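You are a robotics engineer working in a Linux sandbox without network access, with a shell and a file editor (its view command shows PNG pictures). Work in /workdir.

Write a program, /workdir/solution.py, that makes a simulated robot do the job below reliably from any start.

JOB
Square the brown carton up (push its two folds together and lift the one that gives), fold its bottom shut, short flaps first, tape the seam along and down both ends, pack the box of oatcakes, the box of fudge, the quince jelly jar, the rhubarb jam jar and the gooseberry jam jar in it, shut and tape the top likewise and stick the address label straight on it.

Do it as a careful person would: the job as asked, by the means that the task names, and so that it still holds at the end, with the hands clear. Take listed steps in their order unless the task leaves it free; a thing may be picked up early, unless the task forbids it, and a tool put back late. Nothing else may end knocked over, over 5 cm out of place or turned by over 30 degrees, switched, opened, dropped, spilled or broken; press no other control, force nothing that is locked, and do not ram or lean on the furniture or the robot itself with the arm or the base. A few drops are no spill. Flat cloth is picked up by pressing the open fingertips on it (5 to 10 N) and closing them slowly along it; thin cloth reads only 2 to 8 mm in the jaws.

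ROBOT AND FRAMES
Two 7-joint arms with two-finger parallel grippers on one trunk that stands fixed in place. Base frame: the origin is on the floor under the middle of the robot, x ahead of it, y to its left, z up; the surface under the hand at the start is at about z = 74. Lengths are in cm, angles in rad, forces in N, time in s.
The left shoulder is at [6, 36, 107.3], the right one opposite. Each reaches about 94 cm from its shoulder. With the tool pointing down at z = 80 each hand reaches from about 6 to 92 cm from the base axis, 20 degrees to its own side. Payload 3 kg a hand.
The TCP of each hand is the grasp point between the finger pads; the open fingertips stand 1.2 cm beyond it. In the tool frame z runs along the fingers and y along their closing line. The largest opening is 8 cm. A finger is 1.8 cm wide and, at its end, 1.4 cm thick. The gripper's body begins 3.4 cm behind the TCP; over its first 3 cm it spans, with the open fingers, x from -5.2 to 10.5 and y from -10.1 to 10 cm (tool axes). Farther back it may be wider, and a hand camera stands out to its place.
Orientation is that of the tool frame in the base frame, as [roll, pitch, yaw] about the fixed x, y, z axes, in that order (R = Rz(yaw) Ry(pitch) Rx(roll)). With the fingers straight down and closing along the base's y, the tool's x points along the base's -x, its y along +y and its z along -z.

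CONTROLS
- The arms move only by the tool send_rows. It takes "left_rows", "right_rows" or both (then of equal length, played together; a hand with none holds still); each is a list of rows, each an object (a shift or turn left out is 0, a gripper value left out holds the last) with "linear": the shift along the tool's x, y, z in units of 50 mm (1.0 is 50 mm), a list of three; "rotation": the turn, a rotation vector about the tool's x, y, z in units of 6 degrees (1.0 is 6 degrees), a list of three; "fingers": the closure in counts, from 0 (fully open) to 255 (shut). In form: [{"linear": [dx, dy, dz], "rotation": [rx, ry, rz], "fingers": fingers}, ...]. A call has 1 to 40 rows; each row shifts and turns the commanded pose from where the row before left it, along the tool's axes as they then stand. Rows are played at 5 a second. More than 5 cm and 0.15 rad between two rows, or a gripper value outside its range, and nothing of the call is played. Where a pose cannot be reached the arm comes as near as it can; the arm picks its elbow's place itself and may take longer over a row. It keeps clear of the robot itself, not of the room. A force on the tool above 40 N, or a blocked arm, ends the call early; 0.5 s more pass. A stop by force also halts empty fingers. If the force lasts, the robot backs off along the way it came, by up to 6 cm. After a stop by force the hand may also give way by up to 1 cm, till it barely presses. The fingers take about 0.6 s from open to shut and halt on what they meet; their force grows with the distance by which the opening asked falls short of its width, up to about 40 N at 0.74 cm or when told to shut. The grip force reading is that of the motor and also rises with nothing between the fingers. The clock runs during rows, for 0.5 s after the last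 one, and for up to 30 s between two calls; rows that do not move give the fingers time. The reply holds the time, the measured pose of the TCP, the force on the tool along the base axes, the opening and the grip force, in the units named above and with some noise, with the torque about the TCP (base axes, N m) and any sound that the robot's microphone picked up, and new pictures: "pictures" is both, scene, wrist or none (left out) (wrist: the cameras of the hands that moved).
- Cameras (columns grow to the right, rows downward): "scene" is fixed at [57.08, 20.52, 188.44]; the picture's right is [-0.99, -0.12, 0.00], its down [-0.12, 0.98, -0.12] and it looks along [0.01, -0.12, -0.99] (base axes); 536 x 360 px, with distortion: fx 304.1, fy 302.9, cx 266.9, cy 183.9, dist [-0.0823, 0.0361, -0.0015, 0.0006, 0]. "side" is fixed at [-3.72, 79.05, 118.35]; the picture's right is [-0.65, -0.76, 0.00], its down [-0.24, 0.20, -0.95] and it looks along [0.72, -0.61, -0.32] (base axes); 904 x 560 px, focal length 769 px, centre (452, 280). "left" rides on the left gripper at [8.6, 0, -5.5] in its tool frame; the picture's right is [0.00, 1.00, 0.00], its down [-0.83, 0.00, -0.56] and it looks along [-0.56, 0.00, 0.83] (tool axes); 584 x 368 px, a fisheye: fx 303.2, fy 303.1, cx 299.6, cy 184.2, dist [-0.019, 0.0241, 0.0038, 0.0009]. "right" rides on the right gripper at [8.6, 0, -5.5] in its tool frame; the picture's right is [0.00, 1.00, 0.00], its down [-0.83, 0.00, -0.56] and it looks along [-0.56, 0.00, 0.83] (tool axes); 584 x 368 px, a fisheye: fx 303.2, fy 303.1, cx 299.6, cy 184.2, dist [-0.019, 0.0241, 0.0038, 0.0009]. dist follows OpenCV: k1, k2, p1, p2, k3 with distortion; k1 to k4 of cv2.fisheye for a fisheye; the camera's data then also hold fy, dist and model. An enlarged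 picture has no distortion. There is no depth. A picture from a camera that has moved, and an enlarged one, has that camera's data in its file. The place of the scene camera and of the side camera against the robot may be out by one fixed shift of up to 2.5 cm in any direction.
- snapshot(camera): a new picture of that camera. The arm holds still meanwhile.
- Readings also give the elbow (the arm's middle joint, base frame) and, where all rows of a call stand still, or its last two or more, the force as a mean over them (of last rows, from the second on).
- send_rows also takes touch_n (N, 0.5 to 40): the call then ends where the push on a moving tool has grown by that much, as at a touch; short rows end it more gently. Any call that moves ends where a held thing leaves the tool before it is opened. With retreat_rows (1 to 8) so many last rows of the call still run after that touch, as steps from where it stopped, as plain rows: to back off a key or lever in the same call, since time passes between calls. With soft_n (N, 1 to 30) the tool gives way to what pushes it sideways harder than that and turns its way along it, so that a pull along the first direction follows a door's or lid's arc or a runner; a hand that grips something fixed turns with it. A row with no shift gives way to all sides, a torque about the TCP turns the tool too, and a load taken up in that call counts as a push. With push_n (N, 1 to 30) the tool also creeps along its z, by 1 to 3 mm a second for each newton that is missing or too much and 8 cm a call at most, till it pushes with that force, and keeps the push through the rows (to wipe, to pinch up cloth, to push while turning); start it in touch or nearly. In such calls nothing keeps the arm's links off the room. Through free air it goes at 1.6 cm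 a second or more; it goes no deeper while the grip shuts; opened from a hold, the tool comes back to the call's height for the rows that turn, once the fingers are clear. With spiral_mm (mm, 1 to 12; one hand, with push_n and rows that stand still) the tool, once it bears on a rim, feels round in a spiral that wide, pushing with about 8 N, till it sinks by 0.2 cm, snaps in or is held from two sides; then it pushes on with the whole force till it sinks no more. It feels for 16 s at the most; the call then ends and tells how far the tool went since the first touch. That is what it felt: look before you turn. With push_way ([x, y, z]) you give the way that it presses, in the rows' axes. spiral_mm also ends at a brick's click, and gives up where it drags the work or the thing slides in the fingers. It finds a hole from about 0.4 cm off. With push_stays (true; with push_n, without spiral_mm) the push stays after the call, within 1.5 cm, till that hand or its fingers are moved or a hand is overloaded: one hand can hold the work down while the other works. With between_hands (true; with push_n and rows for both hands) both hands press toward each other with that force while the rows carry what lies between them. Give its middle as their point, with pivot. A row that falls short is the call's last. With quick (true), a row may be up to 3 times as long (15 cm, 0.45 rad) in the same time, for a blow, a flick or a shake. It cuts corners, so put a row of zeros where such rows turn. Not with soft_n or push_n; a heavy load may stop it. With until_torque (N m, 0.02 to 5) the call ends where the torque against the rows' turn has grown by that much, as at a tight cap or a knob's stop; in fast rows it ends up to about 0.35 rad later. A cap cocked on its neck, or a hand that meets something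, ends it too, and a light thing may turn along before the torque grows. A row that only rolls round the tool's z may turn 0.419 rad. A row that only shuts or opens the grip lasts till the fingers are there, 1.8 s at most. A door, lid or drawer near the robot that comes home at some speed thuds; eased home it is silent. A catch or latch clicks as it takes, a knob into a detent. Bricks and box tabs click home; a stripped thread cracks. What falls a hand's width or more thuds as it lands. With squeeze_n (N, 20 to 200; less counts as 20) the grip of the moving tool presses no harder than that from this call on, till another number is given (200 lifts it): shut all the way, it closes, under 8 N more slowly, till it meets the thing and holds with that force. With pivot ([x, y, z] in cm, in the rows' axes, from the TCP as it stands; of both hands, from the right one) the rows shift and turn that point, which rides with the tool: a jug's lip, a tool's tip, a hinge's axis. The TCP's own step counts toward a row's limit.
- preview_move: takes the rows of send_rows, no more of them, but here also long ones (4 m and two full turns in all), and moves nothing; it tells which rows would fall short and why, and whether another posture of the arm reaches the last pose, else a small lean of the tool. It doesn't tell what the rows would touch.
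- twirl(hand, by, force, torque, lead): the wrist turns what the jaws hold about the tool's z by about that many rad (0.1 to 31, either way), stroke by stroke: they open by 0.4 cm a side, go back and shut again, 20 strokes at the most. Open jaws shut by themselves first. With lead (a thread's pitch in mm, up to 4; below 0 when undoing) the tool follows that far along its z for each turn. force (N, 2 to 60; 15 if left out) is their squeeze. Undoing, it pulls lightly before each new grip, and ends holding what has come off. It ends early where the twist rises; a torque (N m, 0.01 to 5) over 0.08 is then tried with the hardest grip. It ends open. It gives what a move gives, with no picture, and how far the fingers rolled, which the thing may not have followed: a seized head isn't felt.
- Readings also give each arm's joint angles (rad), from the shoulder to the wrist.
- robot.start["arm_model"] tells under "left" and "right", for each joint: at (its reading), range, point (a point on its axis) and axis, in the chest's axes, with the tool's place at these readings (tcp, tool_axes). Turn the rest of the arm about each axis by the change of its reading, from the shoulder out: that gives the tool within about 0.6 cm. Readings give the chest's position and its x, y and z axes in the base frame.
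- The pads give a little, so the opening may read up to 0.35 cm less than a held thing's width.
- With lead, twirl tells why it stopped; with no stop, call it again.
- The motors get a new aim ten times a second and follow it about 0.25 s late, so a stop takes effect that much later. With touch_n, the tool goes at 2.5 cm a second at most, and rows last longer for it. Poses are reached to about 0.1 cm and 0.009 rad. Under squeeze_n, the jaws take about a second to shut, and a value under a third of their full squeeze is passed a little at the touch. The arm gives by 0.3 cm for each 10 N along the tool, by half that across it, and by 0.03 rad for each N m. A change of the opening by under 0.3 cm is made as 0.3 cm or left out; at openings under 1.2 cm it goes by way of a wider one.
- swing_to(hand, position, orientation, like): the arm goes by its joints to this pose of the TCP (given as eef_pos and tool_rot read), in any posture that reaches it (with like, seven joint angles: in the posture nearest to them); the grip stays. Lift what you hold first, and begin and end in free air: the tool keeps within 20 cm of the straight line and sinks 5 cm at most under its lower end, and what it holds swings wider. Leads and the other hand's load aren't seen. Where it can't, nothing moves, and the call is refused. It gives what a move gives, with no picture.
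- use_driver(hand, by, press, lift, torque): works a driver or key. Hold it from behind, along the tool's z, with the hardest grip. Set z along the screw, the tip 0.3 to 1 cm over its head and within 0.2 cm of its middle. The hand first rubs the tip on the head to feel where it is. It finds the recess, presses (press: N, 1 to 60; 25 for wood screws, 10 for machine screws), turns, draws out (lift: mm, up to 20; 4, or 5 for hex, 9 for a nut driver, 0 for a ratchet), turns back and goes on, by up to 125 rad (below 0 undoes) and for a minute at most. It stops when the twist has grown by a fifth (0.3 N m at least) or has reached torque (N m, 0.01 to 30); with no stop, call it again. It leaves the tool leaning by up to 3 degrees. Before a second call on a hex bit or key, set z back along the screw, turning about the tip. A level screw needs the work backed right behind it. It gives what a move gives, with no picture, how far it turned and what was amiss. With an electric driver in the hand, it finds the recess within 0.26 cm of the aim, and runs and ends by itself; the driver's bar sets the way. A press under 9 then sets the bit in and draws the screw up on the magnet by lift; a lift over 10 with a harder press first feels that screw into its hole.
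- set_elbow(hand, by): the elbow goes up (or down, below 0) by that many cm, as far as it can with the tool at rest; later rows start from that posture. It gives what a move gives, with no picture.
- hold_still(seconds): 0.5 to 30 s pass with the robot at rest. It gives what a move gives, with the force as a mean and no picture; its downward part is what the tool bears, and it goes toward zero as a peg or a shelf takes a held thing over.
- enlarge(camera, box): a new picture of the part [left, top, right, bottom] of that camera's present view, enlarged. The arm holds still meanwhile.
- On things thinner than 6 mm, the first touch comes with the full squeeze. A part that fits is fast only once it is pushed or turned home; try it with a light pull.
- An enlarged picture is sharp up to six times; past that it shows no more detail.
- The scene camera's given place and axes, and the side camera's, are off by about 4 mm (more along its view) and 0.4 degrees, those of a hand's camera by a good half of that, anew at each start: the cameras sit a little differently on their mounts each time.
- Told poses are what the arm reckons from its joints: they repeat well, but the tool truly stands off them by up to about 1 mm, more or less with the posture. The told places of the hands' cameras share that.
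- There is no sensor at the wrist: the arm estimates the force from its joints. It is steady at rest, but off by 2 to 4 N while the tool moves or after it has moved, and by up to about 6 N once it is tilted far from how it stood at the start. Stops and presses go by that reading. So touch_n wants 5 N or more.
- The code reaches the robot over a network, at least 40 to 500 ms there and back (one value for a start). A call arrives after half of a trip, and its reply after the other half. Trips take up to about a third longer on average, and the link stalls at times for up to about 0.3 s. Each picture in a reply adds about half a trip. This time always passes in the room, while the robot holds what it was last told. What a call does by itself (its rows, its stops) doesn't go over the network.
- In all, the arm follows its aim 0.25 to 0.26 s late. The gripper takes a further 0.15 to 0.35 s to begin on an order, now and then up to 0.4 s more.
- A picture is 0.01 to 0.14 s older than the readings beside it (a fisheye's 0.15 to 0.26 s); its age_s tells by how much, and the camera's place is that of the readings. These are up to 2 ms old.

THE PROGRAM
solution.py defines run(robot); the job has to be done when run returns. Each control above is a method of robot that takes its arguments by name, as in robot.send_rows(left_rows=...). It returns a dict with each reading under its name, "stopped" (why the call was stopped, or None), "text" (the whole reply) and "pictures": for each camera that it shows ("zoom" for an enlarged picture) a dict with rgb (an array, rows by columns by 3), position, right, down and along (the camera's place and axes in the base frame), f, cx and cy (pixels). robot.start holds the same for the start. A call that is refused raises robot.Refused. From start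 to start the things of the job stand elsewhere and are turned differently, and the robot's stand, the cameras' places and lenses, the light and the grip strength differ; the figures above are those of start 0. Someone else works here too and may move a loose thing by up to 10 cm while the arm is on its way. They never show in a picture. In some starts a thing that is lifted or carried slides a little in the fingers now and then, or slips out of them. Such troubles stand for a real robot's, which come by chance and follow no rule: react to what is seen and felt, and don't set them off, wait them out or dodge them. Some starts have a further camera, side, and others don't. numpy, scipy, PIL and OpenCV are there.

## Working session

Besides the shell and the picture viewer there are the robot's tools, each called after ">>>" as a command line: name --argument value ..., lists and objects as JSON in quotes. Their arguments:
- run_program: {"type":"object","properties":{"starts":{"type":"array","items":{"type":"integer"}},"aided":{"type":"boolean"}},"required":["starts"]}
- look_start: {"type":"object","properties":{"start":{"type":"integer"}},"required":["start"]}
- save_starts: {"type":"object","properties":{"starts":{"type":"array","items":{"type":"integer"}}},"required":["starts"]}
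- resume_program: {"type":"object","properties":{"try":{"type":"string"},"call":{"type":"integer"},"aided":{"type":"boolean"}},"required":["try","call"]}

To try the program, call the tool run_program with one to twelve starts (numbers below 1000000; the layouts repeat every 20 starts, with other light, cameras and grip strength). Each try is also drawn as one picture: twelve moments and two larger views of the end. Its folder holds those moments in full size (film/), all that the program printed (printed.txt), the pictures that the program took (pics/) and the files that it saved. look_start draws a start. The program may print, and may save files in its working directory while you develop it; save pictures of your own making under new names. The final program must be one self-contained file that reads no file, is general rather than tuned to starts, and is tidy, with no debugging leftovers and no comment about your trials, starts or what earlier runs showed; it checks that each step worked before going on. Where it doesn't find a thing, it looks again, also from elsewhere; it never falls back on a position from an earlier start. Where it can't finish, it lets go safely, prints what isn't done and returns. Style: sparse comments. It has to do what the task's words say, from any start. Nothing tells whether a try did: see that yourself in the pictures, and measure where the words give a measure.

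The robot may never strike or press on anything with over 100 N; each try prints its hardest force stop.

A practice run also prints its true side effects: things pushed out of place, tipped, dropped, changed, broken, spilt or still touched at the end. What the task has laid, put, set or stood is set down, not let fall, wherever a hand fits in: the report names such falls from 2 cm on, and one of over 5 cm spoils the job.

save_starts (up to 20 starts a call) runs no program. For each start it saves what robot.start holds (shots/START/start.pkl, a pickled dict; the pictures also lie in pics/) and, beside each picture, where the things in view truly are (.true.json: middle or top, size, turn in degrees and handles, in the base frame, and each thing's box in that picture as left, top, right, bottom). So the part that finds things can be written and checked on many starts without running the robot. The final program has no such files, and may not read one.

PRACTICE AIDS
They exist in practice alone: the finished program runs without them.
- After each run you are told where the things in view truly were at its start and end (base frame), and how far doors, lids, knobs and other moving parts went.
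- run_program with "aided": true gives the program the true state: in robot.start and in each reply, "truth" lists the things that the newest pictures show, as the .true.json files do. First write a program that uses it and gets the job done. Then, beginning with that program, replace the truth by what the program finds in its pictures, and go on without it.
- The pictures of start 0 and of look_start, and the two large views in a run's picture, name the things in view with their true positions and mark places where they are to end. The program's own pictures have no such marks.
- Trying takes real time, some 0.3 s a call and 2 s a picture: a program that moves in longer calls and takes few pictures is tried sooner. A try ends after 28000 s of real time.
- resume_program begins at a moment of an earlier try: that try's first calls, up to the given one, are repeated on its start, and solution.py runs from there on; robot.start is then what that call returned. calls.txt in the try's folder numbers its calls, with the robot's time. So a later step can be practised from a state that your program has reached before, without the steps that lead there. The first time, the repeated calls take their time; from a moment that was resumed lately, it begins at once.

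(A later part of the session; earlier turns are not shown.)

>>> run_program --starts '[81,82,83,85,86,88,96,93,97,84]' --aided true

```text
start 81: the program ran to its end; ended at 910 s after 438 calls; force stops 0; side effects: none; picture: runs/083_start81/film.png
truly, at the start (base frame, cm): brown carton middle [45.9, 12.6, 74.2], turned -91.0 degrees; box of oatcakes middle [54.0, 37.0, 77.4], turned -143.0 degrees; brown carton inside top [41.7, 12.7, 81.3], turned -91.0 degrees; box of fudge middle [43.1, 39.8, 77.1], turned -143.0 degrees; quince jelly jar middle [44.2, 54.1, 77.5], turned -143.0 degrees; rhubarb jam jar middle [37.6, 47.9, 77.5], turned -143.0 degrees; gooseberry jam jar middle [49.6, 46.9, 77.5], turned -143.0 degrees; address label middle [49.3, -38.8, 81.5], turned -99.0 degrees; preserves tray middle [46.3, 43.8, 74.5], turned -143.0 degrees; brown carton back bottom flap middle [37.1, -1.1, 75.1], turned to 0.0 degrees (shut 90.0, open 0.0); brown carton back wall middle [45.5, -1.4, 75.1], turned to 178.0 degrees (shut 90.0, open 0.0); brown carton front bottom flap middle [37.5, 12.8, 74.2], turned to 0.0 degrees (shut 90.0, open 0.0); brown carton right bottom flap middle [37.4, -4.2, 74.4], turned to -0.0 degrees (shut 90.0, open 0.0); brown carton left bottom flap middle [38.0, 15.8, 74.8], turned to 0.0 degrees (shut 90.0, open 0.0); brown carton right wall middle [45.4, -4.4, 74.4], turned to 2.0 degrees (shut 90.0, open 0.0); brown carton left wall middle [45.9, 15.6, 74.8], turned to 2.0 degrees (shut 90.0, open 0.0)
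truly, at the end (base frame, cm): brown carton middle [48.2, 15.5, 79.0], turned -6.0 degrees; box of oatcakes middle [42.8, 4.1, 77.7], turned 171.0 degrees; brown carton inside top [47.4, 8.3, 74.8], turned -6.0 degrees; box of fudge middle [52.3, 3.1, 77.5], turned -90.0 degrees; quince jelly jar middle [53.6, 9.3, 77.8], turned -142.0 degrees; rhubarb jam jar middle [47.9, 10.1, 77.4], turned -142.0 degrees; gooseberry jam jar middle [42.5, 10.5, 77.8], turned 171.0 degrees; address label middle [47.2, 5.6, 84.0], turned -96.0 degrees; brown carton front top flap middle [47.8, 11.9, 83.8], turned to 90.3 degrees (shut 90.0, open 0.0); brown carton back top flap middle [47.6, 4.7, 83.8], turned to 90.3 degrees (shut 90.0, open 0.0); brown carton left top flap middle [41.1, 9.1, 83.4], turned to 89.9 degrees (shut 90.0, open 0.0); brown carton right top flap middle [54.3, 7.5, 83.4], turned to 89.9 degrees (shut 90.0, open 0.0); brown carton back wall middle [47.3, 1.1, 79.0], turned to 92.4 degrees (shut 90.0, open 0.0); brown carton left wall middle [37.6, 9.3, 79.0], turned to 87.6 degrees (shut 90.0, open 0.0); brown carton right wall middle [57.8, 7.2, 79.0], turned to 87.6 degrees (shut 90.0, open 0.0); brown carton front bottom flap middle [47.8, 11.9, 74.2], turned to 90.0 degrees (shut 90.0, open 0.0)
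truly, parts that move: brown carton back bottom flap turns from 90 (shut) to 0 (open) degrees: 0 at the start, -1.7 to 90.3 on the way, 90 at the end; brown carton back wall turns from 90 (shut) to 0 (open) degrees: 178 at the start, 45.6 to 178 on the way, 92.4 at the end; brown carton front bottom flap turns from 90 (shut) to 0 (open) degrees: 0 at the start, -1.5 to 90.3 on the way, 90 at the end; brown carton right bottom flap turns from 90 (shut) to 0 (open) degrees: -0 at the start, -0 to 103.3 on the way, 89.7 at the end; brown carton left bottom flap turns from 90 (shut) to 0 (open) degrees: 0 at the start, 0 to 102.6 on the way, 89.7 at the end; brown carton right wall turns from 90 (shut) to 0 (open) degrees: 2 at the start, 2 to 134.4 on the way, 87.6 at the end; brown carton left wall turns from 90 (shut) to 0 (open) degrees: 2 at the start, 2 to 87.6 on the way, 87.6 at the end; brown carton left top flap turns from 90 (shut) to 0 (open) degrees: 0 at the start, 0 to 103 on the way, 89.9 at the end

start 82: the program ran to its end; ended at 766 s after 437 calls; force stops 0; side effects: none; picture: runs/083_start82/film.png
truly, at the start (base frame, cm): brown carton middle [50.9, 13.8, 74.2], turned -86.0 degrees; box of oatcakes middle [46.9, 48.2, 77.4], turned 68.0 degrees; brown carton inside top [46.7, 13.5, 81.3], turned -86.0 degrees; box of fudge middle [57.7, 51.3, 77.1], turned 68.0 degrees; quince jelly jar middle [64.0, 38.5, 77.5], turned 68.0 degrees; rhubarb jam jar middle [66.5, 47.2, 77.5], turned 68.0 degrees; gooseberry jam jar middle [55.7, 41.9, 77.5], turned 68.0 degrees; address label middle [53.1, -40.1, 81.5], turned -107.0 degrees; brown carton back top flap middle [60.1, 0.3, 75.1], turned to 0.0 degrees (shut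 90.0, open 0.0); brown carton right top flap middle [59.9, -2.7, 74.4], turned to -0.0 degrees (shut 90.0, open 0.0); brown carton back wall middle [51.7, -0.2, 75.1], turned to 178.0 degrees (shut 90.0, open 0.0); brown carton front top flap middle [59.3, 14.3, 74.2], turned to 0.0 degrees (shut 90.0, open 0.0); brown carton right wall middle [51.9, -3.2, 74.4], turned to 2.0 degrees (shut 90.0, open 0.0); brown carton left top flap middle [58.7, 17.3, 74.8], turned to 0.0 degrees (shut 90.0, open 0.0); preserves tray middle [56.9, 46.3, 74.5], turned 68.0 degrees; carton leaflet middle [85.0, -2.4, 87.3], turned -93.0 degrees
truly, at the end (base frame, cm): brown carton middle [53.5, 17.1, 79.0], turned -6.0 degrees; box of oatcakes middle [48.0, 5.7, 77.7], turned -9.0 degrees; brown carton inside top [52.8, 10.0, 74.8], turned -6.0 degrees; box of fudge middle [57.7, 4.9, 77.5], turned 92.0 degrees; quince jelly jar middle [58.7, 11.5, 77.8], turned 73.0 degrees; rhubarb jam jar middle [52.9, 11.6, 77.4], turned 69.0 degrees; gooseberry jam jar middle [47.7, 12.3, 77.8], turned 23.0 degrees; address label middle [52.6, 7.2, 84.0], turned -96.0 degrees; brown carton back top flap middle [52.9, 6.3, 83.8], turned to 90.3 degrees (shut 90.0, open 0.0); brown carton front top flap middle [53.1, 13.5, 83.8], turned to 90.3 degrees (shut 90.0, open 0.0); brown carton right top flap middle [59.6, 9.2, 83.4], turned to 90.0 degrees (shut 90.0, open 0.0); brown carton left top flap middle [46.4, 10.7, 83.4], turned to 89.9 degrees (shut 90.0, open 0.0); brown carton back wall middle [52.6, 2.8, 79.0], turned to 92.1 degrees (shut 90.0, open 0.0); brown carton right wall middle [63.2, 8.9, 79.0], turned to 87.9 degrees (shut 90.0, open 0.0); brown carton left wall middle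 [42.9, 10.9, 79.0], turned to 87.9 degrees (shut 90.0, open 0.0); brown carton back bottom flap middle [52.9, 6.3, 74.2], turned to 90.0 degrees (shut 90.0, open 0.0)
truly, parts that move: brown carton back top flap turns from 90 (shut) to 0 (open) degrees: 0 at the start, -135.6 to 90.3 on the way, 90.3 at the end; brown carton right top flap turns from 90 (shut) to 0 (open) degrees: -0 at the start, -0 to 102.2 on the way, 90 at the end; brown carton back wall turns from 90 (shut) to 0 (open) degrees: 178 at the start, 45 to 178 on the way, 92.1 at the end; brown carton front top flap turns from 90 (shut) to 0 (open) degrees: 0 at the start, -137.3 to 90.3 on the way, 90.3 at the end; brown carton right wall turns from 90 (shut) to 0 (open) degrees: 2 at the start, 2 to 135 on the way, 87.9 at the end; brown carton left top flap turns from 90 (shut) to 0 (open) degrees: 0 at the start, 0 to 102.4 on the way, 89.9 at the end; brown carton left wall turns from 90 (shut) to 0 (open) degrees: 2 at the start, 2 to 135 on the way, 87.9 at the end; brown carton left bottom flap turns from 90 (shut) to 0 (open) degrees: 0 at the start, 0 to 102.3 on the way, 89.7 at the end

start 83: the program ran to its end; ended at 764 s after 436 calls; force stops 0; side effects: none; picture: runs/083_start83/film.png
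truly, at the start (base frame, cm): brown carton middle [66.2, 1.9, 74.2], turned -114.0 degrees; box of oatcakes middle [79.1, 26.8, 77.4], turned -170.0 degrees; brown carton inside top [62.3, 3.6, 81.3], turned -114.0 degrees; box of fudge middle [70.6, 34.2, 77.1], turned -170.0 degrees; quince jelly jar middle [78.0, 46.5, 77.5], turned -170.0 degrees; rhubarb jam jar middle [69.3, 43.8, 77.5], turned -170.0 degrees; gooseberry jam jar middle [79.6, 37.6, 77.5], turned -169.0 degrees; address label middle [62.1, -49.6, 81.5], turned -103.0 degrees; brown carton back bottom flap middle [52.8, -7.5, 75.1], turned to 0.0 degrees (shut 90.0, open 0.0); brown carton right bottom flap middle [52.0, -10.4, 74.4], turned to -0.0 degrees (shut 90.0, open 0.0); brown carton back wall middle [60.5, -10.9, 75.1], turned to 178.0 degrees (shut 90.0, open 0.0); brown carton back top flap middle [68.2, -14.2, 75.1], turned to 0.0 degrees (shut 90.0, open 0.0); brown carton front bottom flap middle [58.5, 5.3, 74.2], turned to 0.0 degrees (shut 90.0, open 0.0); brown carton left bottom flap middle [60.0, 7.9, 74.8], turned to 0.0 degrees (shut 90.0, open 0.0); brown carton left wall middle [67.4, 4.7, 74.8], turned to 2.0 degrees (shut 90.0, open 0.0); brown carton front top flap middle [73.8, -1.4, 74.2], turned to 0.0 degrees (shut 90.0, open 0.0)
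truly, at the end (base frame, cm): brown carton middle [58.4, 9.9, 79.0], turned -3.0 degrees; box of oatcakes middle [53.6, -1.7, 77.7], turned 173.0 degrees; brown carton inside top [58.0, 2.7, 74.8], turned -3.0 degrees; box of fudge middle [63.8, -1.9, 77.5], turned -83.0 degrees; quince jelly jar middle [64.0, 4.2, 77.8], turned -153.0 degrees; rhubarb jam jar middle [58.7, 4.4, 77.4], turned -168.0 degrees; gooseberry jam jar middle [53.0, 4.9, 77.8], turned 24.0 degrees; address label middle [57.8, 0.0, 84.0], turned -94.0 degrees; brown carton front top flap middle [58.2, 6.3, 83.8], turned to 90.3 degrees (shut 90.0, open 0.0); brown carton back top flap middle [58.4, -0.9, 83.8], turned to 90.3 degrees (shut 90.0, open 0.0); brown carton left top flap middle [51.7, 3.2, 83.4], turned to 90.0 degrees (shut 90.0, open 0.0); brown carton right top flap middle [64.9, 2.2, 83.4], turned to 90.0 degrees (shut 90.0, open 0.0); brown carton back wall middle [58.2, -4.5, 79.0], turned to 92.4 degrees (shut 90.0, open 0.0); brown carton left wall middle [48.1, 3.3, 79.0], turned to 87.6 degrees (shut 90.0, open 0.0); brown carton right wall middle [68.5, 2.2, 79.0], turned to 87.6 degrees (shut 90.0, open 0.0); brown carton front bottom flap middle [58.2, 6.3, 74.2], turned to 90.0 degrees (shut 90.0, open 0.0)
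truly, parts that move: brown carton back bottom flap turns from 90 (shut) to 0 (open) degrees: 0 at the start, -1.9 to 90.3 on the way, 90 at the end; brown carton right bottom flap turns from 90 (shut) to 0 (open) degrees: -0 at the start, -0 to 102.8 on the way, 89.7 at the end; brown carton back wall turns from 90 (shut) to 0 (open) degrees: 178 at the start, 45 to 178 on the way, 92.4 at the end; brown carton back top flap turns from 90 (shut) to 0 (open) degrees: 0 at the start, -133.6 to 90.3 on the way, 90.3 at the end; brown carton front bottom flap turns from 90 (shut) to 0 (open) degrees: 0 at the start, -1.3 to 90.3 on the way, 90 at the end; brown carton left bottom flap turns from 90 (shut) to 0 (open) degrees: 0 at the start, 0 to 102.6 on the way, 89.7 at the end; brown carton left wall turns from 90 (shut) to 0 (open) degrees: 2 at the start, 2 to 135 on the way, 87.6 at the end; brown carton front top flap turns from 90 (shut) to 0 (open) degrees: 0 at the start, -138 to 90.3 on the way, 90.3 at the end

start 85: the program ran to its end; ended at 777 s after 437 calls; force stops 0; side effects: none; picture: runs/083_start85/film.png
truly, at the start (base frame, cm): brown carton middle [57.3, 6.0, 74.2], turned -85.0 degrees; box of oatcakes middle [54.1, 44.2, 77.4], turned 3.0 degrees; brown carton inside top [53.1, 5.6, 81.3], turned -85.0 degrees; box of fudge middle [61.5, 35.8, 77.1], turned 3.0 degrees; quince jelly jar middle [52.5, 24.6, 77.5], turned 3.0 degrees; rhubarb jam jar middle [61.4, 26.1, 77.5], turned 3.0 degrees; gooseberry jam jar middle [52.1, 33.6, 77.5], turned 3.0 degrees; address label middle [59.2, -43.7, 81.5], turned -89.0 degrees; preserves tray middle [56.5, 34.3, 74.5], turned 3.0 degrees; brown carton left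 wall middle [57.0, 9.0, 74.8], turned to 2.0 degrees (shut 90.0, open 0.0); brown carton left bottom flap middle [49.1, 8.3, 74.8], turned to 0.0 degrees (shut 90.0, open 0.0); brown carton back bottom flap middle [50.0, -8.6, 75.1], turned to 0.0 degrees (shut 90.0, open 0.0); brown carton left top flap middle [65.0, 9.6, 74.8], turned to 0.0 degrees (shut 90.0, open 0.0); brown carton right bottom flap middle [50.7, -11.6, 74.4], turned to -0.0 degrees (shut 90.0, open 0.0); brown carton front bottom flap middle [48.9, 5.3, 74.2], turned to 0.0 degrees (shut 90.0, open 0.0); brown carton front top flap middle [65.6, 6.6, 74.2], turned to 0.0 degrees (shut 90.0, open 0.0)
truly, at the end (base frame, cm): brown carton middle [57.4, 5.3, 79.0], turned -6.0 degrees; box of oatcakes middle [52.0, -6.0, 77.7], turned -9.0 degrees; brown carton inside top [56.7, -1.8, 74.8], turned -6.0 degrees; box of fudge middle [61.6, -6.9, 77.5], turned 92.0 degrees; quince jelly jar middle [62.6, -0.8, 77.8], turned 3.0 degrees; rhubarb jam jar middle [57.0, -0.2, 77.4], turned 3.0 degrees; gooseberry jam jar middle [51.7, 0.4, 77.8], turned -46.0 degrees; address label middle [56.4, -5.0, 84.0], turned -97.0 degrees; brown carton front top flap middle [57.0, 1.8, 83.8], turned to 90.3 degrees (shut 90.0, open 0.0); brown carton back top flap middle [56.8, -5.5, 83.8], turned to 90.3 degrees (shut 90.0, open 0.0); brown carton left top flap middle [50.4, -1.0, 83.4], turned to 90.0 degrees (shut 90.0, open 0.0); brown carton right top flap middle [63.5, -2.7, 83.4], turned to 90.0 degrees (shut 90.0, open 0.0); brown carton back wall middle [56.5, -9.0, 79.0], turned to 92.4 degrees (shut 90.0, open 0.0); brown carton left wall middle [46.8, -0.8, 79.0], turned to 87.6 degrees (shut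 90.0, open 0.0); brown carton right wall middle [67.1, -2.9, 79.0], turned to 87.6 degrees (shut 90.0, open 0.0); red tape gun middle [57.8, -29.5, 76.9], turned 0.0 degrees
truly, parts that move: brown carton left wall turns from 90 (shut) to 0 (open) degrees: 2 at the start, 2 to 134.3 on the way, 87.6 at the end; brown carton left bottom flap turns from 90 (shut) to 0 (open) degrees: 0 at the start, 0 to 102.6 on the way, 89.7 at the end; brown carton back bottom flap turns from 90 (shut) to 0 (open) degrees: 0 at the start, -1.7 to 90.3 on the way, 90 at the end; brown carton left top flap turns from 90 (shut) to 0 (open) degrees: 0 at the start, 0 to 102.3 on the way, 90 at the end; brown carton right bottom flap turns from 90 (shut) to 0 (open) degrees: -0 at the start, -0.1 to 103.2 on the way, 89.7 at the end; brown carton front bottom flap turns from 90 (shut) to 0 (open) degrees: 0 at the start, -1.5 to 90.3 on the way, 90 at the end; brown carton front top flap turns from 90 (shut) to 0 (open) degrees: 0 at the start, -136.6 to 90.3 on the way, 90.3 at the end; brown carton right wall turns from 90 (shut) to 0 (open) degrees: 2 at the start, 2 to 134.4 on the way, 87.6 at the end

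start 86: the program ran to its end; ended at 1099 s after 498 calls; force stops 0; side effects: none; picture: runs/083_start86/film.png
truly, at the start (base frame, cm): brown carton middle [64.8, 3.3, 74.2], turned -100.0 degrees; box of oatcakes middle [76.0, 37.4, 77.4], turned -81.0 degrees; brown carton inside top [60.6, 4.1, 81.3], turned -100.0 degrees; box of fudge middle [68.5, 29.1, 77.1], turned -81.0 degrees; quince jelly jar middle [56.4, 36.7, 77.5], turned -81.0 degrees; rhubarb jam jar middle [58.9, 28.0, 77.5], turned -81.0 degrees; gooseberry jam jar middle [65.3, 38.2, 77.5], turned -80.0 degrees; address label middle [61.3, -45.9, 81.5], turned -86.0 degrees; brown carton back wall middle [62.2, -10.5, 75.1], turned to 178.0 degrees (shut 90.0, open 0.0); brown carton back bottom flap middle [54.0, -8.9, 75.1], turned to 0.0 degrees (shut 90.0, open 0.0); brown carton right bottom flap middle [53.8, -12.0, 74.4], turned to -0.0 degrees (shut 90.0, open 0.0); brown carton back top flap middle [70.5, -12.0, 75.1], turned to 0.0 degrees (shut 90.0, open 0.0); red tape gun middle [60.6, -30.4, 76.9], turned 0.0 degrees; brown carton front bottom flap middle [56.5, 4.8, 74.2], turned to 0.0 degrees (shut 90.0, open 0.0); brown carton left wall middle [65.3, 6.3, 74.8], turned to 2.0 degrees (shut 90.0, open 0.0); brown carton left bottom flap middle [57.5, 7.7, 74.8], turned to 0.0 degrees (shut 90.0, open 0.0)
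truly, at the end (base frame, cm): brown carton middle [58.7, 7.9, 79.0], turned -5.0 degrees; box of oatcakes middle [53.6, -3.6, 77.7], turned 172.0 degrees; brown carton inside top [58.1, 0.8, 74.8], turned -5.0 degrees; box of fudge middle [63.0, -4.3, 77.5], turned -89.0 degrees; quince jelly jar middle [64.0, 2.1, 77.8], turned -81.0 degrees; rhubarb jam jar middle [58.5, 2.5, 77.4], turned -80.0 degrees; gooseberry jam jar middle [53.3, 3.0, 77.8], turned -116.0 degrees; address label middle [58.2, -2.1, 84.0], turned -95.0 degrees; brown carton back top flap middle [58.4, -2.9, 83.8], turned to 90.3 degrees (shut 90.0, open 0.0); brown carton front top flap middle [58.4, 4.4, 83.8], turned to 90.3 degrees (shut 90.0, open 0.0); brown carton right top flap middle [65.0, 0.1, 83.4], turned to 89.9 degrees (shut 90.0, open 0.0); brown carton left top flap middle [51.8, 1.4, 83.4], turned to 89.9 degrees (shut 90.0, open 0.0); brown carton back wall middle [58.1, -6.4, 79.0], turned to 92.4 degrees (shut 90.0, open 0.0); brown carton right wall middle [68.5, -0.1, 79.0], turned to 87.6 degrees (shut 90.0, open 0.0); brown carton left wall middle [48.2, 1.6, 79.0], turned to 87.6 degrees (shut 90.0, open 0.0); brown carton back bottom flap middle [58.4, -2.9, 74.2], turned to 90.0 degrees (shut 90.0, open 0.0)
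truly, parts that move: brown carton back wall turns from 90 (shut) to 0 (open) degrees: 178 at the start, 45 to 178 on the way, 92.4 at the end; brown carton back bottom flap turns from 90 (shut) to 0 (open) degrees: 0 at the start, -1.9 to 90.1 on the way, 90 at the end; brown carton right bottom flap turns from 90 (shut) to 0 (open) degrees: -0 at the start, -0.1 to 103.3 on the way, 89.7 at the end; brown carton back top flap turns from 90 (shut) to 0 (open) degrees: 0 at the start, -135.8 to 90.3 on the way, 90.3 at the end; brown carton front bottom flap turns from 90 (shut) to 0 (open) degrees: 0 at the start, -1.1 to 90 on the way, 90 at the end; brown carton left wall turns from 90 (shut) to 0 (open) degrees: 2 at the start, 2 to 135 on the way, 87.6 at the end; brown carton left bottom flap turns from 90 (shut) to 0 (open) degrees: 0 at the start, 0 to 102 on the way, 89.7 at the end; brown carton right top flap turns from 90 (shut) to 0 (open) degrees: -0 at the start, -0 to 101.9 on the way, 89.9 at the end

start 88: the program ran to its end; ended at 1000 s after 530 calls; force stops 0; side effects: none; picture: runs/083_start88/film.png
truly, at the start (base frame, cm): brown carton middle [61.8, -1.6, 74.2], turned -110.0 degrees; box of oatcakes middle [52.8, 26.4, 77.4], turned 84.0 degrees; brown carton inside top [57.8, -0.2, 81.3], turned -110.0 degrees; box of fudge middle [62.3, 32.4, 77.1], turned 84.0 degrees; quince jelly jar middle [72.0, 21.8, 77.5], turned 84.0 degrees; rhubarb jam jar middle [71.9, 30.9, 77.5], turned 84.0 degrees; gooseberry jam jar middle [63.0, 22.8, 77.5], turned 84.0 degrees; address label middle [64.4, -55.3, 81.5], turned -82.0 degrees; brown carton back wall middle [57.1, -14.8, 75.1], turned to 178.0 degrees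 (shut 90.0, open 0.0); preserves tray middle [63.0, 27.3, 74.5], turned 84.0 degrees; brown carton back bottom flap middle [49.2, -12.0, 75.1], turned to 0.0 degrees (shut 90.0, open 0.0); brown carton right bottom flap middle [48.5, -14.9, 74.4], turned to -0.0 degrees (shut 90.0, open 0.0); brown carton back top flap middle [65.0, -17.6, 75.1], turned to 0.0 degrees (shut 90.0, open 0.0); brown carton left bottom flap middle [55.3, 3.9, 74.8], turned to 0.0 degrees (shut 90.0, open 0.0); brown carton front bottom flap middle [53.9, 1.2, 74.2], turned to 0.0 degrees (shut 90.0, open 0.0); brown carton left wall middle [62.8, 1.2, 74.8], turned to 2.0 degrees (shut 90.0, open 0.0)
truly, at the end (base frame, cm): brown carton middle [59.9, 2.6, 79.0], turned -4.0 degrees; box of oatcakes middle [55.0, -9.0, 77.7], turned -7.0 degrees; brown carton inside top [59.4, -4.6, 74.8], turned -4.0 degrees; box of fudge middle [65.1, -9.4, 77.5], turned 95.0 degrees; quince jelly jar middle [65.5, -3.3, 77.8], turned 79.0 degrees; rhubarb jam jar middle [60.0, -2.9, 77.4], turned 86.0 degrees; gooseberry jam jar middle [54.3, -2.4, 77.8], turned 40.0 degrees; address label middle [59.4, -7.7, 84.0], turned -94.0 degrees; brown carton front top flap middle [59.6, -1.0, 83.8], turned to 90.0 degrees (shut 90.0, open 0.0); brown carton back top flap middle [59.7, -8.2, 83.8], turned to 90.0 degrees (shut 90.0, open 0.0); brown carton left top flap middle [53.1, -4.1, 83.4], turned to 89.7 degrees (shut 90.0, open 0.0); brown carton right top flap middle [66.3, -5.2, 83.4], turned to 89.7 degrees (shut 90.0, open 0.0); brown carton back wall middle [59.5, -11.8, 79.0], turned to 92.3 degrees (shut 90.0, open 0.0); brown carton left wall middle [49.5, -4.0, 79.0], turned to 87.7 degrees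 (shut 90.0, open 0.0); brown carton right wall middle [69.8, -5.3, 79.0], turned to 87.7 degrees (shut 90.0, open 0.0); brown carton front bottom flap middle [59.6, -1.0, 74.2], turned to 90.0 degrees (shut 90.0, open 0.0)
truly, parts that move: brown carton back wall turns from 90 (shut) to 0 (open) degrees: 178 at the start, 45 to 178 on the way, 92.3 at the end; brown carton back bottom flap turns from 90 (shut) to 0 (open) degrees: 0 at the start, -1.9 to 90.3 on the way, 90 at the end; brown carton right bottom flap turns from 90 (shut) to 0 (open) degrees: -0 at the start, -0 to 103.5 on the way, 89.7 at the end; brown carton back top flap turns from 90 (shut) to 0 (open) degrees: 0 at the start, -136.4 to 90.2 on the way, 90 at the end; brown carton left bottom flap turns from 90 (shut) to 0 (open) degrees: 0 at the start, 0 to 102.4 on the way, 89.7 at the end; brown carton front bottom flap turns from 90 (shut) to 0 (open) degrees: 0 at the start, -1.4 to 90.3 on the way, 90 at the end; brown carton left wall turns from 90 (shut) to 0 (open) degrees: 2 at the start, 2 to 135 on the way, 87.7 at the end; brown carton left top flap turns from 90 (shut) to 0 (open) degrees: 0 at the start, 0 to 102.7 on the way, 89.7 at the end

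start 96: the program ran to its end; ended at 796 s after 439 calls; force stops 0; side effects: none; picture: runs/083_start96/film.png
truly, at the start (base frame, cm): brown carton middle [58.1, 8.5, 74.2], turned -88.0 degrees; box of oatcakes middle [47.6, 31.4, 77.4], turned 99.0 degrees; brown carton inside top [53.9, 8.3, 81.3], turned -88.0 degrees; box of fudge middle [55.2, 39.7, 77.1], turned 99.0 degrees; quince jelly jar middle [67.3, 32.1, 77.5], turned 99.0 degrees; rhubarb jam jar middle [64.9, 40.8, 77.5], turned 99.0 degrees; gooseberry jam jar middle [58.4, 30.6, 77.5], turned 99.0 degrees; address label middle [55.8, -45.7, 81.5], turned -86.0 degrees; brown carton back bottom flap middle [50.3, -5.8, 75.1], turned to 0.0 degrees (shut 90.0, open 0.0); brown carton right bottom flap middle [50.8, -8.8, 74.4], turned to -0.0 degrees (shut 90.0, open 0.0); preserves tray middle [57.2, 35.0, 74.5], turned 99.0 degrees; brown carton front bottom flap middle [49.7, 8.1, 74.2], turned to 0.0 degrees (shut 90.0, open 0.0); brown carton back wall middle [58.6, -5.5, 75.1], turned to 178.0 degrees (shut 90.0, open 0.0); brown carton left bottom flap middle [50.0, 11.2, 74.8], turned to 0.0 degrees (shut 90.0, open 0.0); brown carton right wall middle [58.8, -8.5, 74.4], turned to 2.0 degrees (shut 90.0, open 0.0); brown carton left wall middle [58.0, 11.5, 74.8], turned to 2.0 degrees (shut 90.0, open 0.0)
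truly, at the end (base frame, cm): brown carton middle [55.9, 9.4, 79.0], turned -4.0 degrees; box of oatcakes middle [51.0, -2.2, 77.7], turned -7.0 degrees; brown carton inside top [55.4, 2.2, 74.8], turned -4.0 degrees; box of fudge middle [60.5, -2.7, 77.5], turned 93.0 degrees; quince jelly jar middle [61.5, 3.7, 77.8], turned 95.0 degrees; rhubarb jam jar middle [56.0, 4.0, 77.4], turned 99.0 degrees; gooseberry jam jar middle [50.1, 4.6, 77.8], turned 55.0 degrees; address label middle [55.5, -0.9, 84.0], turned -94.0 degrees; brown carton back top flap middle [55.6, -1.4, 83.8], turned to 90.3 degrees (shut 90.0, open 0.0); brown carton front top flap middle [55.7, 5.8, 83.8], turned to 90.3 degrees (shut 90.0, open 0.0); brown carton right top flap middle [62.2, 1.6, 83.4], turned to 89.9 degrees (shut 90.0, open 0.0); brown carton left top flap middle [49.1, 2.8, 83.4], turned to 89.9 degrees (shut 90.0, open 0.0); brown carton back wall middle [55.4, -5.0, 79.0], turned to 92.2 degrees (shut 90.0, open 0.0); brown carton right wall middle [65.8, 1.4, 79.0], turned to 87.8 degrees (shut 90.0, open 0.0); brown carton left wall middle [45.5, 2.9, 79.0], turned to 87.8 degrees (shut 90.0, open 0.0); brown carton back bottom flap middle [55.6, -1.4, 74.2], turned to 90.0 degrees (shut 90.0, open 0.0)
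truly, parts that move: brown carton back bottom flap turns from 90 (shut) to 0 (open) degrees: 0 at the start, -1.8 to 90.3 on the way, 90 at the end; brown carton right bottom flap turns from 90 (shut) to 0 (open) degrees: -0 at the start, -0.1 to 103.1 on the way, 89.7 at the end; brown carton front bottom flap turns from 90 (shut) to 0 (open) degrees: 0 at the start, -0.9 to 90.3 on the way, 90 at the end; brown carton back wall turns from 90 (shut) to 0 (open) degrees: 178 at the start, 45 to 178 on the way, 92.2 at the end; brown carton left bottom flap turns from 90 (shut) to 0 (open) degrees: 0 at the start, 0 to 102.7 on the way, 89.7 at the end; brown carton right wall turns from 90 (shut) to 0 (open) degrees: 2 at the start, 2 to 135 on the way, 87.8 at the end; brown carton left wall turns from 90 (shut) to 0 (open) degrees: 2 at the start, 2 to 135 on the way, 87.8 at the end; brown carton left top flap turns from 90 (shut) to 0 (open) degrees: 0 at the start, 0 to 101.9 on the way, 89.9 at the end

start 93: the program ran to its end; ended at 810 s after 462 calls; force stops 0; side effects: none; picture: runs/083_start93/film.png
truly, at the start (base frame, cm): brown carton middle [56.1, 9.7, 74.2], turned -65.0 degrees; box of oatcakes middle [64.7, 34.8, 77.4], turned 93.0 degrees; brown carton inside top [52.3, 7.9, 81.3], turned -65.0 degrees; box of fudge middle [73.1, 42.3, 77.1], turned 93.0 degrees; quince jelly jar middle [84.3, 33.5, 77.5], turned 93.0 degrees; rhubarb jam jar middle [82.8, 42.4, 77.5], turned 93.0 degrees; gooseberry jam jar middle [75.3, 33.0, 77.5], turned 93.0 degrees; address label middle [58.2, -44.8, 81.5], turned -106.0 degrees; brown carton back bottom flap middle [54.5, -6.5, 75.1], turned to 0.0 degrees (shut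 90.0, open 0.0); brown carton right bottom flap middle [56.1, -9.1, 74.4], turned to -0.0 degrees (shut 90.0, open 0.0); brown carton front bottom flap middle [48.5, 6.1, 74.2], turned to 0.0 degrees (shut 90.0, open 0.0); brown carton left bottom flap middle [47.6, 9.0, 74.8], turned to 0.0 degrees (shut 90.0, open 0.0); brown carton back wall middle [62.1, -2.9, 75.1], turned to 178.0 degrees (shut 90.0, open 0.0); brown carton right wall middle [63.4, -5.7, 74.4], turned to 2.0 degrees (shut 90.0, open 0.0); brown carton left wall middle [54.8, 12.4, 74.8], turned to 2.0 degrees (shut 90.0, open 0.0); brown carton back top flap middle [69.7, 0.6, 75.1], turned to 0.0 degrees (shut 90.0, open 0.0)
truly, at the end (base frame, cm): brown carton middle [56.2, 11.4, 79.0], turned 1.0 degrees; box of oatcakes middle [52.1, -0.6, 77.7], turned -3.0 degrees; brown carton inside top [56.3, 4.2, 74.8], turned 1.0 degrees; box of fudge middle [61.7, -0.5, 77.5], turned 95.0 degrees; quince jelly jar middle [62.7, 6.2, 77.8], turned 114.0 degrees; rhubarb jam jar middle [56.8, 6.1, 77.4], turned -116.0 degrees; gooseberry jam jar middle [51.4, 6.0, 77.8], turned -66.0 degrees; address label middle [56.5, 1.4, 84.0], turned -89.0 degrees; brown carton back top flap middle [56.8, 0.6, 83.8], turned to 90.3 degrees (shut 90.0, open 0.0); brown carton front top flap middle [56.2, 7.8, 83.8], turned to 90.3 degrees (shut 90.0, open 0.0); brown carton right top flap middle [63.2, 4.1, 83.4], turned to 89.9 degrees (shut 90.0, open 0.0); brown carton left top flap middle [49.9, 4.2, 83.4], turned to 89.9 degrees (shut 90.0, open 0.0); brown carton back wall middle [56.9, -3.0, 79.0], turned to 92.2 degrees (shut 90.0, open 0.0); brown carton right wall middle [66.7, 4.3, 79.0], turned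 to 87.8 degrees (shut 90.0, open 0.0); brown carton left wall middle [46.4, 4.1, 79.0], turned to 87.8 degrees (shut 90.0, open 0.0); brown carton back bottom flap middle [56.8, 0.6, 74.2], turned to 90.0 degrees (shut 90.0, open 0.0)
truly, parts that move: brown carton back bottom flap turns from 90 (shut) to 0 (open) degrees: 0 at the start, -2 to 90.3 on the way, 90 at the end; brown carton right bottom flap turns from 90 (shut) to 0 (open) degrees: -0 at the start, -0.1 to 103.6 on the way, 89.7 at the end; brown carton front bottom flap turns from 90 (shut) to 0 (open) degrees: 0 at the start, -1.5 to 90.3 on the way, 90 at the end; brown carton left bottom flap turns from 90 (shut) to 0 (open) degrees: 0 at the start, 0 to 100.7 on the way, 89.7 at the end; brown carton back wall turns from 90 (shut) to 0 (open) degrees: 178 at the start, 45 to 178 on the way, 92.2 at the end; brown carton right wall turns from 90 (shut) to 0 (open) degrees: 2 at the start, 2 to 135 on the way, 87.8 at the end; brown carton left wall turns from 90 (shut) to 0 (open) degrees: 2 at the start, 2 to 135 on the way, 87.8 at the end; brown carton back top flap turns from 90 (shut) to 0 (open) degrees: 0 at the start, -135 to 90.3 on the way, 90.3 at the end

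start 97: the program ran to its end; ended at 791 s after 440 calls; force stops 0; side effects: none; picture: runs/083_start97/film.png
truly, at the start (base frame, cm): brown carton middle [53.5, 10.9, 74.2], turned -100.0 degrees; box of oatcakes middle [63.8, 38.3, 77.4], turned -86.0 degrees; brown carton inside top [49.3, 11.6, 81.3], turned -100.0 degrees; box of fudge middle [55.6, 30.6, 77.1], turned -86.0 degrees; quince jelly jar middle [44.2, 39.2, 77.5], turned -86.0 degrees; rhubarb jam jar middle [45.9, 30.3, 77.5], turned -86.0 degrees; gooseberry jam jar middle [53.1, 39.9, 77.5], turned -85.0 degrees; address label middle [52.2, -46.8, 81.5], turned -77.0 degrees; brown carton back top flap middle [59.4, -4.3, 75.1], turned to 0.0 degrees (shut 90.0, open 0.0); brown carton right top flap middle [58.5, -7.2, 74.4], turned to -0.0 degrees (shut 90.0, open 0.0); carton leaflet middle [84.7, 0.8, 87.3], turned -80.0 degrees; brown carton front top flap middle [61.7, 9.5, 74.2], turned to 0.0 degrees (shut 90.0, open 0.0); brown carton back wall middle [51.1, -2.9, 75.1], turned to 178.0 degrees (shut 90.0, open 0.0); brown carton left top flap middle [61.8, 12.6, 74.8], turned to 0.0 degrees (shut 90.0, open 0.0); brown carton right wall middle [50.6, -5.9, 74.4], turned to 2.0 degrees (shut 90.0, open 0.0); brown carton left wall middle [54.0, 13.9, 74.8], turned to 2.0 degrees (shut 90.0, open 0.0)
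truly, at the end (base frame, cm): brown carton middle [53.7, 10.3, 79.0], turned -4.0 degrees; box of oatcakes middle [48.7, -1.3, 77.7], turned 172.0 degrees; brown carton inside top [53.2, 3.1, 74.8], turned -4.0 degrees; box of fudge middle [58.8, -1.8, 77.5], turned -86.0 degrees; quince jelly jar middle [59.6, 4.4, 77.8], turned -86.0 degrees; rhubarb jam jar middle [53.8, 4.8, 77.4], turned -85.0 degrees; gooseberry jam jar middle [48.0, 5.1, 77.8], turned -130.0 degrees; address label middle [53.2, 0.1, 84.0], turned -94.0 degrees; brown carton front top flap middle [53.4, 6.7, 83.8], turned to 90.3 degrees (shut 90.0, open 0.0); brown carton back top flap middle [53.5, -0.5, 83.8], turned to 90.3 degrees (shut 90.0, open 0.0); brown carton right top flap middle [60.1, 2.5, 83.4], turned to 89.9 degrees (shut 90.0, open 0.0); brown carton left top flap middle [46.9, 3.7, 83.4], turned to 89.9 degrees (shut 90.0, open 0.0); brown carton back wall middle [53.3, -4.1, 79.0], turned to 92.5 degrees (shut 90.0, open 0.0); brown carton right wall middle [63.6, 2.3, 79.0], turned to 87.5 degrees (shut 90.0, open 0.0); brown carton left wall middle [43.3, 3.8, 79.0], turned to 87.5 degrees (shut 90.0, open 0.0); brown carton front bottom flap middle [53.4, 6.7, 74.2], turned to 90.0 degrees (shut 90.0, open 0.0)
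truly, parts that move: brown carton back top flap turns from 90 (shut) to 0 (open) degrees: 0 at the start, -134.3 to 90.3 on the way, 90.3 at the end; brown carton right top flap turns from 90 (shut) to 0 (open) degrees: -0 at the start, -0 to 103.1 on the way, 89.9 at the end; brown carton front top flap turns from 90 (shut) to 0 (open) degrees: 0 at the start, -135.3 to 90.3 on the way, 90.3 at the end; brown carton back wall turns from 90 (shut) to 0 (open) degrees: 178 at the start, 45 to 178 on the way, 92.5 at the end; brown carton left top flap turns from 90 (shut) to 0 (open) degrees: 0 at the start, 0 to 101.6 on the way, 89.9 at the end; brown carton right wall turns from 90 (shut) to 0 (open) degrees: 2 at the start, 2 to 135 on the way, 87.5 at the end; brown carton left wall turns from 90 (shut) to 0 (open) degrees: 2 at the start, 2 to 135 on the way, 87.5 at the end; brown carton left bottom flap turns from 90 (shut) to 0 (open) degrees: 0 at the start, 0 to 101.2 on the way, 89.7 at the end

start 84: the program ran to its end; ended at 840 s after 440 calls; force stops 0; side effects: none; picture: runs/083_start84/film.png
truly, at the start (base frame, cm): brown carton middle [64.7, 17.0, 74.2], turned -107.0 degrees; box of oatcakes middle [87.2, 42.6, 77.4], turned -138.0 degrees; brown carton inside top [60.6, 18.2, 81.3], turned -107.0 degrees; box of fudge middle [76.1, 44.3, 77.1], turned -138.0 degrees; quince jelly jar middle [75.9, 58.6, 77.5], turned -138.0 degrees; rhubarb jam jar middle [69.9, 51.8, 77.5], turned -138.0 degrees; gooseberry jam jar middle [82.0, 52.0, 77.5], turned -138.0 degrees; address label middle [66.6, -35.5, 81.5], turned -91.0 degrees; brown carton back wall middle [60.6, 3.6, 75.1], turned to 178.0 degrees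 (shut 90.0, open 0.0); brown carton back bottom flap middle [52.6, 6.0, 75.1], turned to 0.0 degrees (shut 90.0, open 0.0); brown carton right bottom flap middle [52.1, 3.1, 74.4], turned to -0.0 degrees (shut 90.0, open 0.0); brown carton back top flap middle [68.6, 1.2, 75.1], turned to 0.0 degrees (shut 90.0, open 0.0); brown carton front bottom flap middle [56.6, 19.4, 74.2], turned to 0.0 degrees (shut 90.0, open 0.0); brown carton left wall middle [65.5, 19.9, 74.8], turned to 2.0 degrees (shut 90.0, open 0.0); brown carton front top flap middle [72.7, 14.5, 74.2], turned to 0.0 degrees (shut 90.0, open 0.0); brown carton left bottom flap middle [57.9, 22.2, 74.8], turned to 0.0 degrees (shut 90.0, open 0.0)
truly, at the end (base frame, cm): brown carton middle [57.8, 22.4, 79.0], turned -7.0 degrees; box of oatcakes middle [52.4, 11.1, 77.7], turned 170.0 degrees; brown carton inside top [57.0, 15.3, 74.8], turned -7.0 degrees; box of fudge middle [62.0, 10.1, 77.5], turned -90.0 degrees; quince jelly jar middle [63.3, 16.7, 77.8], turned -125.0 degrees; rhubarb jam jar middle [57.5, 17.2, 77.4], turned -137.0 degrees; gooseberry jam jar middle [51.7, 18.0, 77.8], turned 55.0 degrees; address label middle [56.6, 12.2, 84.0], turned -98.0 degrees; brown carton back top flap middle [57.0, 11.6, 83.8], turned to 90.3 degrees (shut 90.0, open 0.0); brown carton front top flap middle [57.4, 18.9, 83.8], turned to 90.3 degrees (shut 90.0, open 0.0); brown carton left top flap middle [50.7, 16.2, 83.4], turned to 89.9 degrees (shut 90.0, open 0.0); brown carton right top flap middle [63.8, 14.3, 83.4], turned to 89.9 degrees (shut 90.0, open 0.0); brown carton back wall middle [56.6, 8.1, 79.0], turned to 92.2 degrees (shut 90.0, open 0.0); brown carton left wall middle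 [47.1, 16.5, 79.0], turned to 87.8 degrees (shut 90.0, open 0.0); brown carton right wall middle [67.3, 14.0, 79.0], turned to 87.8 degrees (shut 90.0, open 0.0); brown carton back bottom flap middle [57.0, 11.6, 74.2], turned to 90.0 degrees (shut 90.0, open 0.0)
truly, parts that move: brown carton back wall turns from 90 (shut) to 0 (open) degrees: 178 at the start, 45 to 178 on the way, 92.2 at the end; brown carton back bottom flap turns from 90 (shut) to 0 (open) degrees: 0 at the start, -1.9 to 90.3 on the way, 90 at the end; brown carton right bottom flap turns from 90 (shut) to 0 (open) degrees: -0 at the start, -0 to 102.9 on the way, 89.7 at the end; brown carton back top flap turns from 90 (shut) to 0 (open) degrees: 0 at the start, -135.1 to 90.3 on the way, 90.3 at the end; brown carton front bottom flap turns from 90 (shut) to 0 (open) degrees: 0 at the start, -1.2 to 90.3 on the way, 90 at the end; brown carton left wall turns from 90 (shut) to 0 (open) degrees: 2 at the start, 2 to 135 on the way, 87.8 at the end; brown carton front top flap turns from 90 (shut) to 0 (open) degrees: 0 at the start, -134.6 to 90.3 on the way, 90.3 at the end; brown carton left bottom flap turns from 90 (shut) to 0 (open) degrees: 0 at the start, 0 to 101.9 on the way, 89.7 at the end
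```

```bash
cd /workdir; for r in runs/083_*; do echo "== $r"; grep -h "RETRY\|^tape\|FAILED\|=== END" $r/log.txt | cut -c1-200; done; mkdir -p backup; cp -r src backup/src_083
```

```text
== runs/083_start81
tape True [0.19 0.18 0.16 0.18 0.17 0.16] 0.2
tape True [0.17 0.15 0.15 0.15 0.14 0.13] 0.19
=== END call 438 t=909
== runs/083_start82
tape True [0.21 0.21 0.21 0.15 0.14 0.13] 0.18
tape True [0.2  0.19 0.18 0.14 0.13 0.11] 0.19
=== END call 437 t=765
== runs/083_start83
tape True [0.2  0.19 0.19 0.15 0.14 0.13] 0.18
tape True [0.18 0.17 0.17 0.13 0.12 0.1 ] 0.19
=== END call 436 t=764
== runs/083_start84
tape True [0.21 0.21 0.2  0.17 0.15 0.15] 0.19
tape True [0.21 0.2  0.2  0.16 0.14 0.14] 0.18
=== END call 440 t=840
== runs/083_start85
tape True [0.17 0.16 0.15 0.15 0.14 0.13] 0.19
tape True [0.17 0.16 0.16 0.14 0.12 0.11] 0.2
=== END call 437 t=777
== runs/083_start86
tape True [0.18 0.17 0.17 0.16 0.15 0.11] 0.19
RETRY Trouble('stopped in row 6 (left hand): the held thing left the tool; the commanded pose is now the measured one') [('pack', 1692), ('put_logged', 1891), ('put_in', 1651)] [224 0.003 0.20] [76 0.
RETRY Trouble('the gooseberry jam jar has toppled') [('pack', 1692), ('put_logged', 1891), ('put_in', 1650), ('pick', 1588), ('search', 1562)] [10 0.000 0.04] [12 0.000 0.00] [49 0.000 0.00] [45 0.000
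tape True [0.16 0.17 0.16 0.14 0.12 0.11] 0.19
=== END call 498 t=1098
== runs/083_start88
RETRY Trouble('the carton does not open') [('square_up', 976)] [623 0.000 0.09]
tape True [0.17 0.17 0.15 0.17 0.15 0.15] 0.19
tape True [0.15 0.15 0.16 0.14 0.13 0.11] 0.2
=== END call 530 t=999
== runs/083_start93
tape True [0.18 0.17 0.17 0.19 0.18 0.17] 0.18
tape True [0.15 0.13 0.13 0.13 0.12 0.11] 0.2
=== END call 462 t=810
== runs/083_start96
tape True [0.16 0.15 0.15 0.16 0.14 0.14] 0.2
tape True [0.16 0.15 0.15 0.15 0.13 0.12] 0.2
=== END call 439 t=796
== runs/083_start97
tape True [0.19 0.18 0.17 0.2  0.17 0.17] 0.19
tape True [0.16 0.15 0.14 0.17 0.15 0.15] 0.19
=== END call 440 t=791
```

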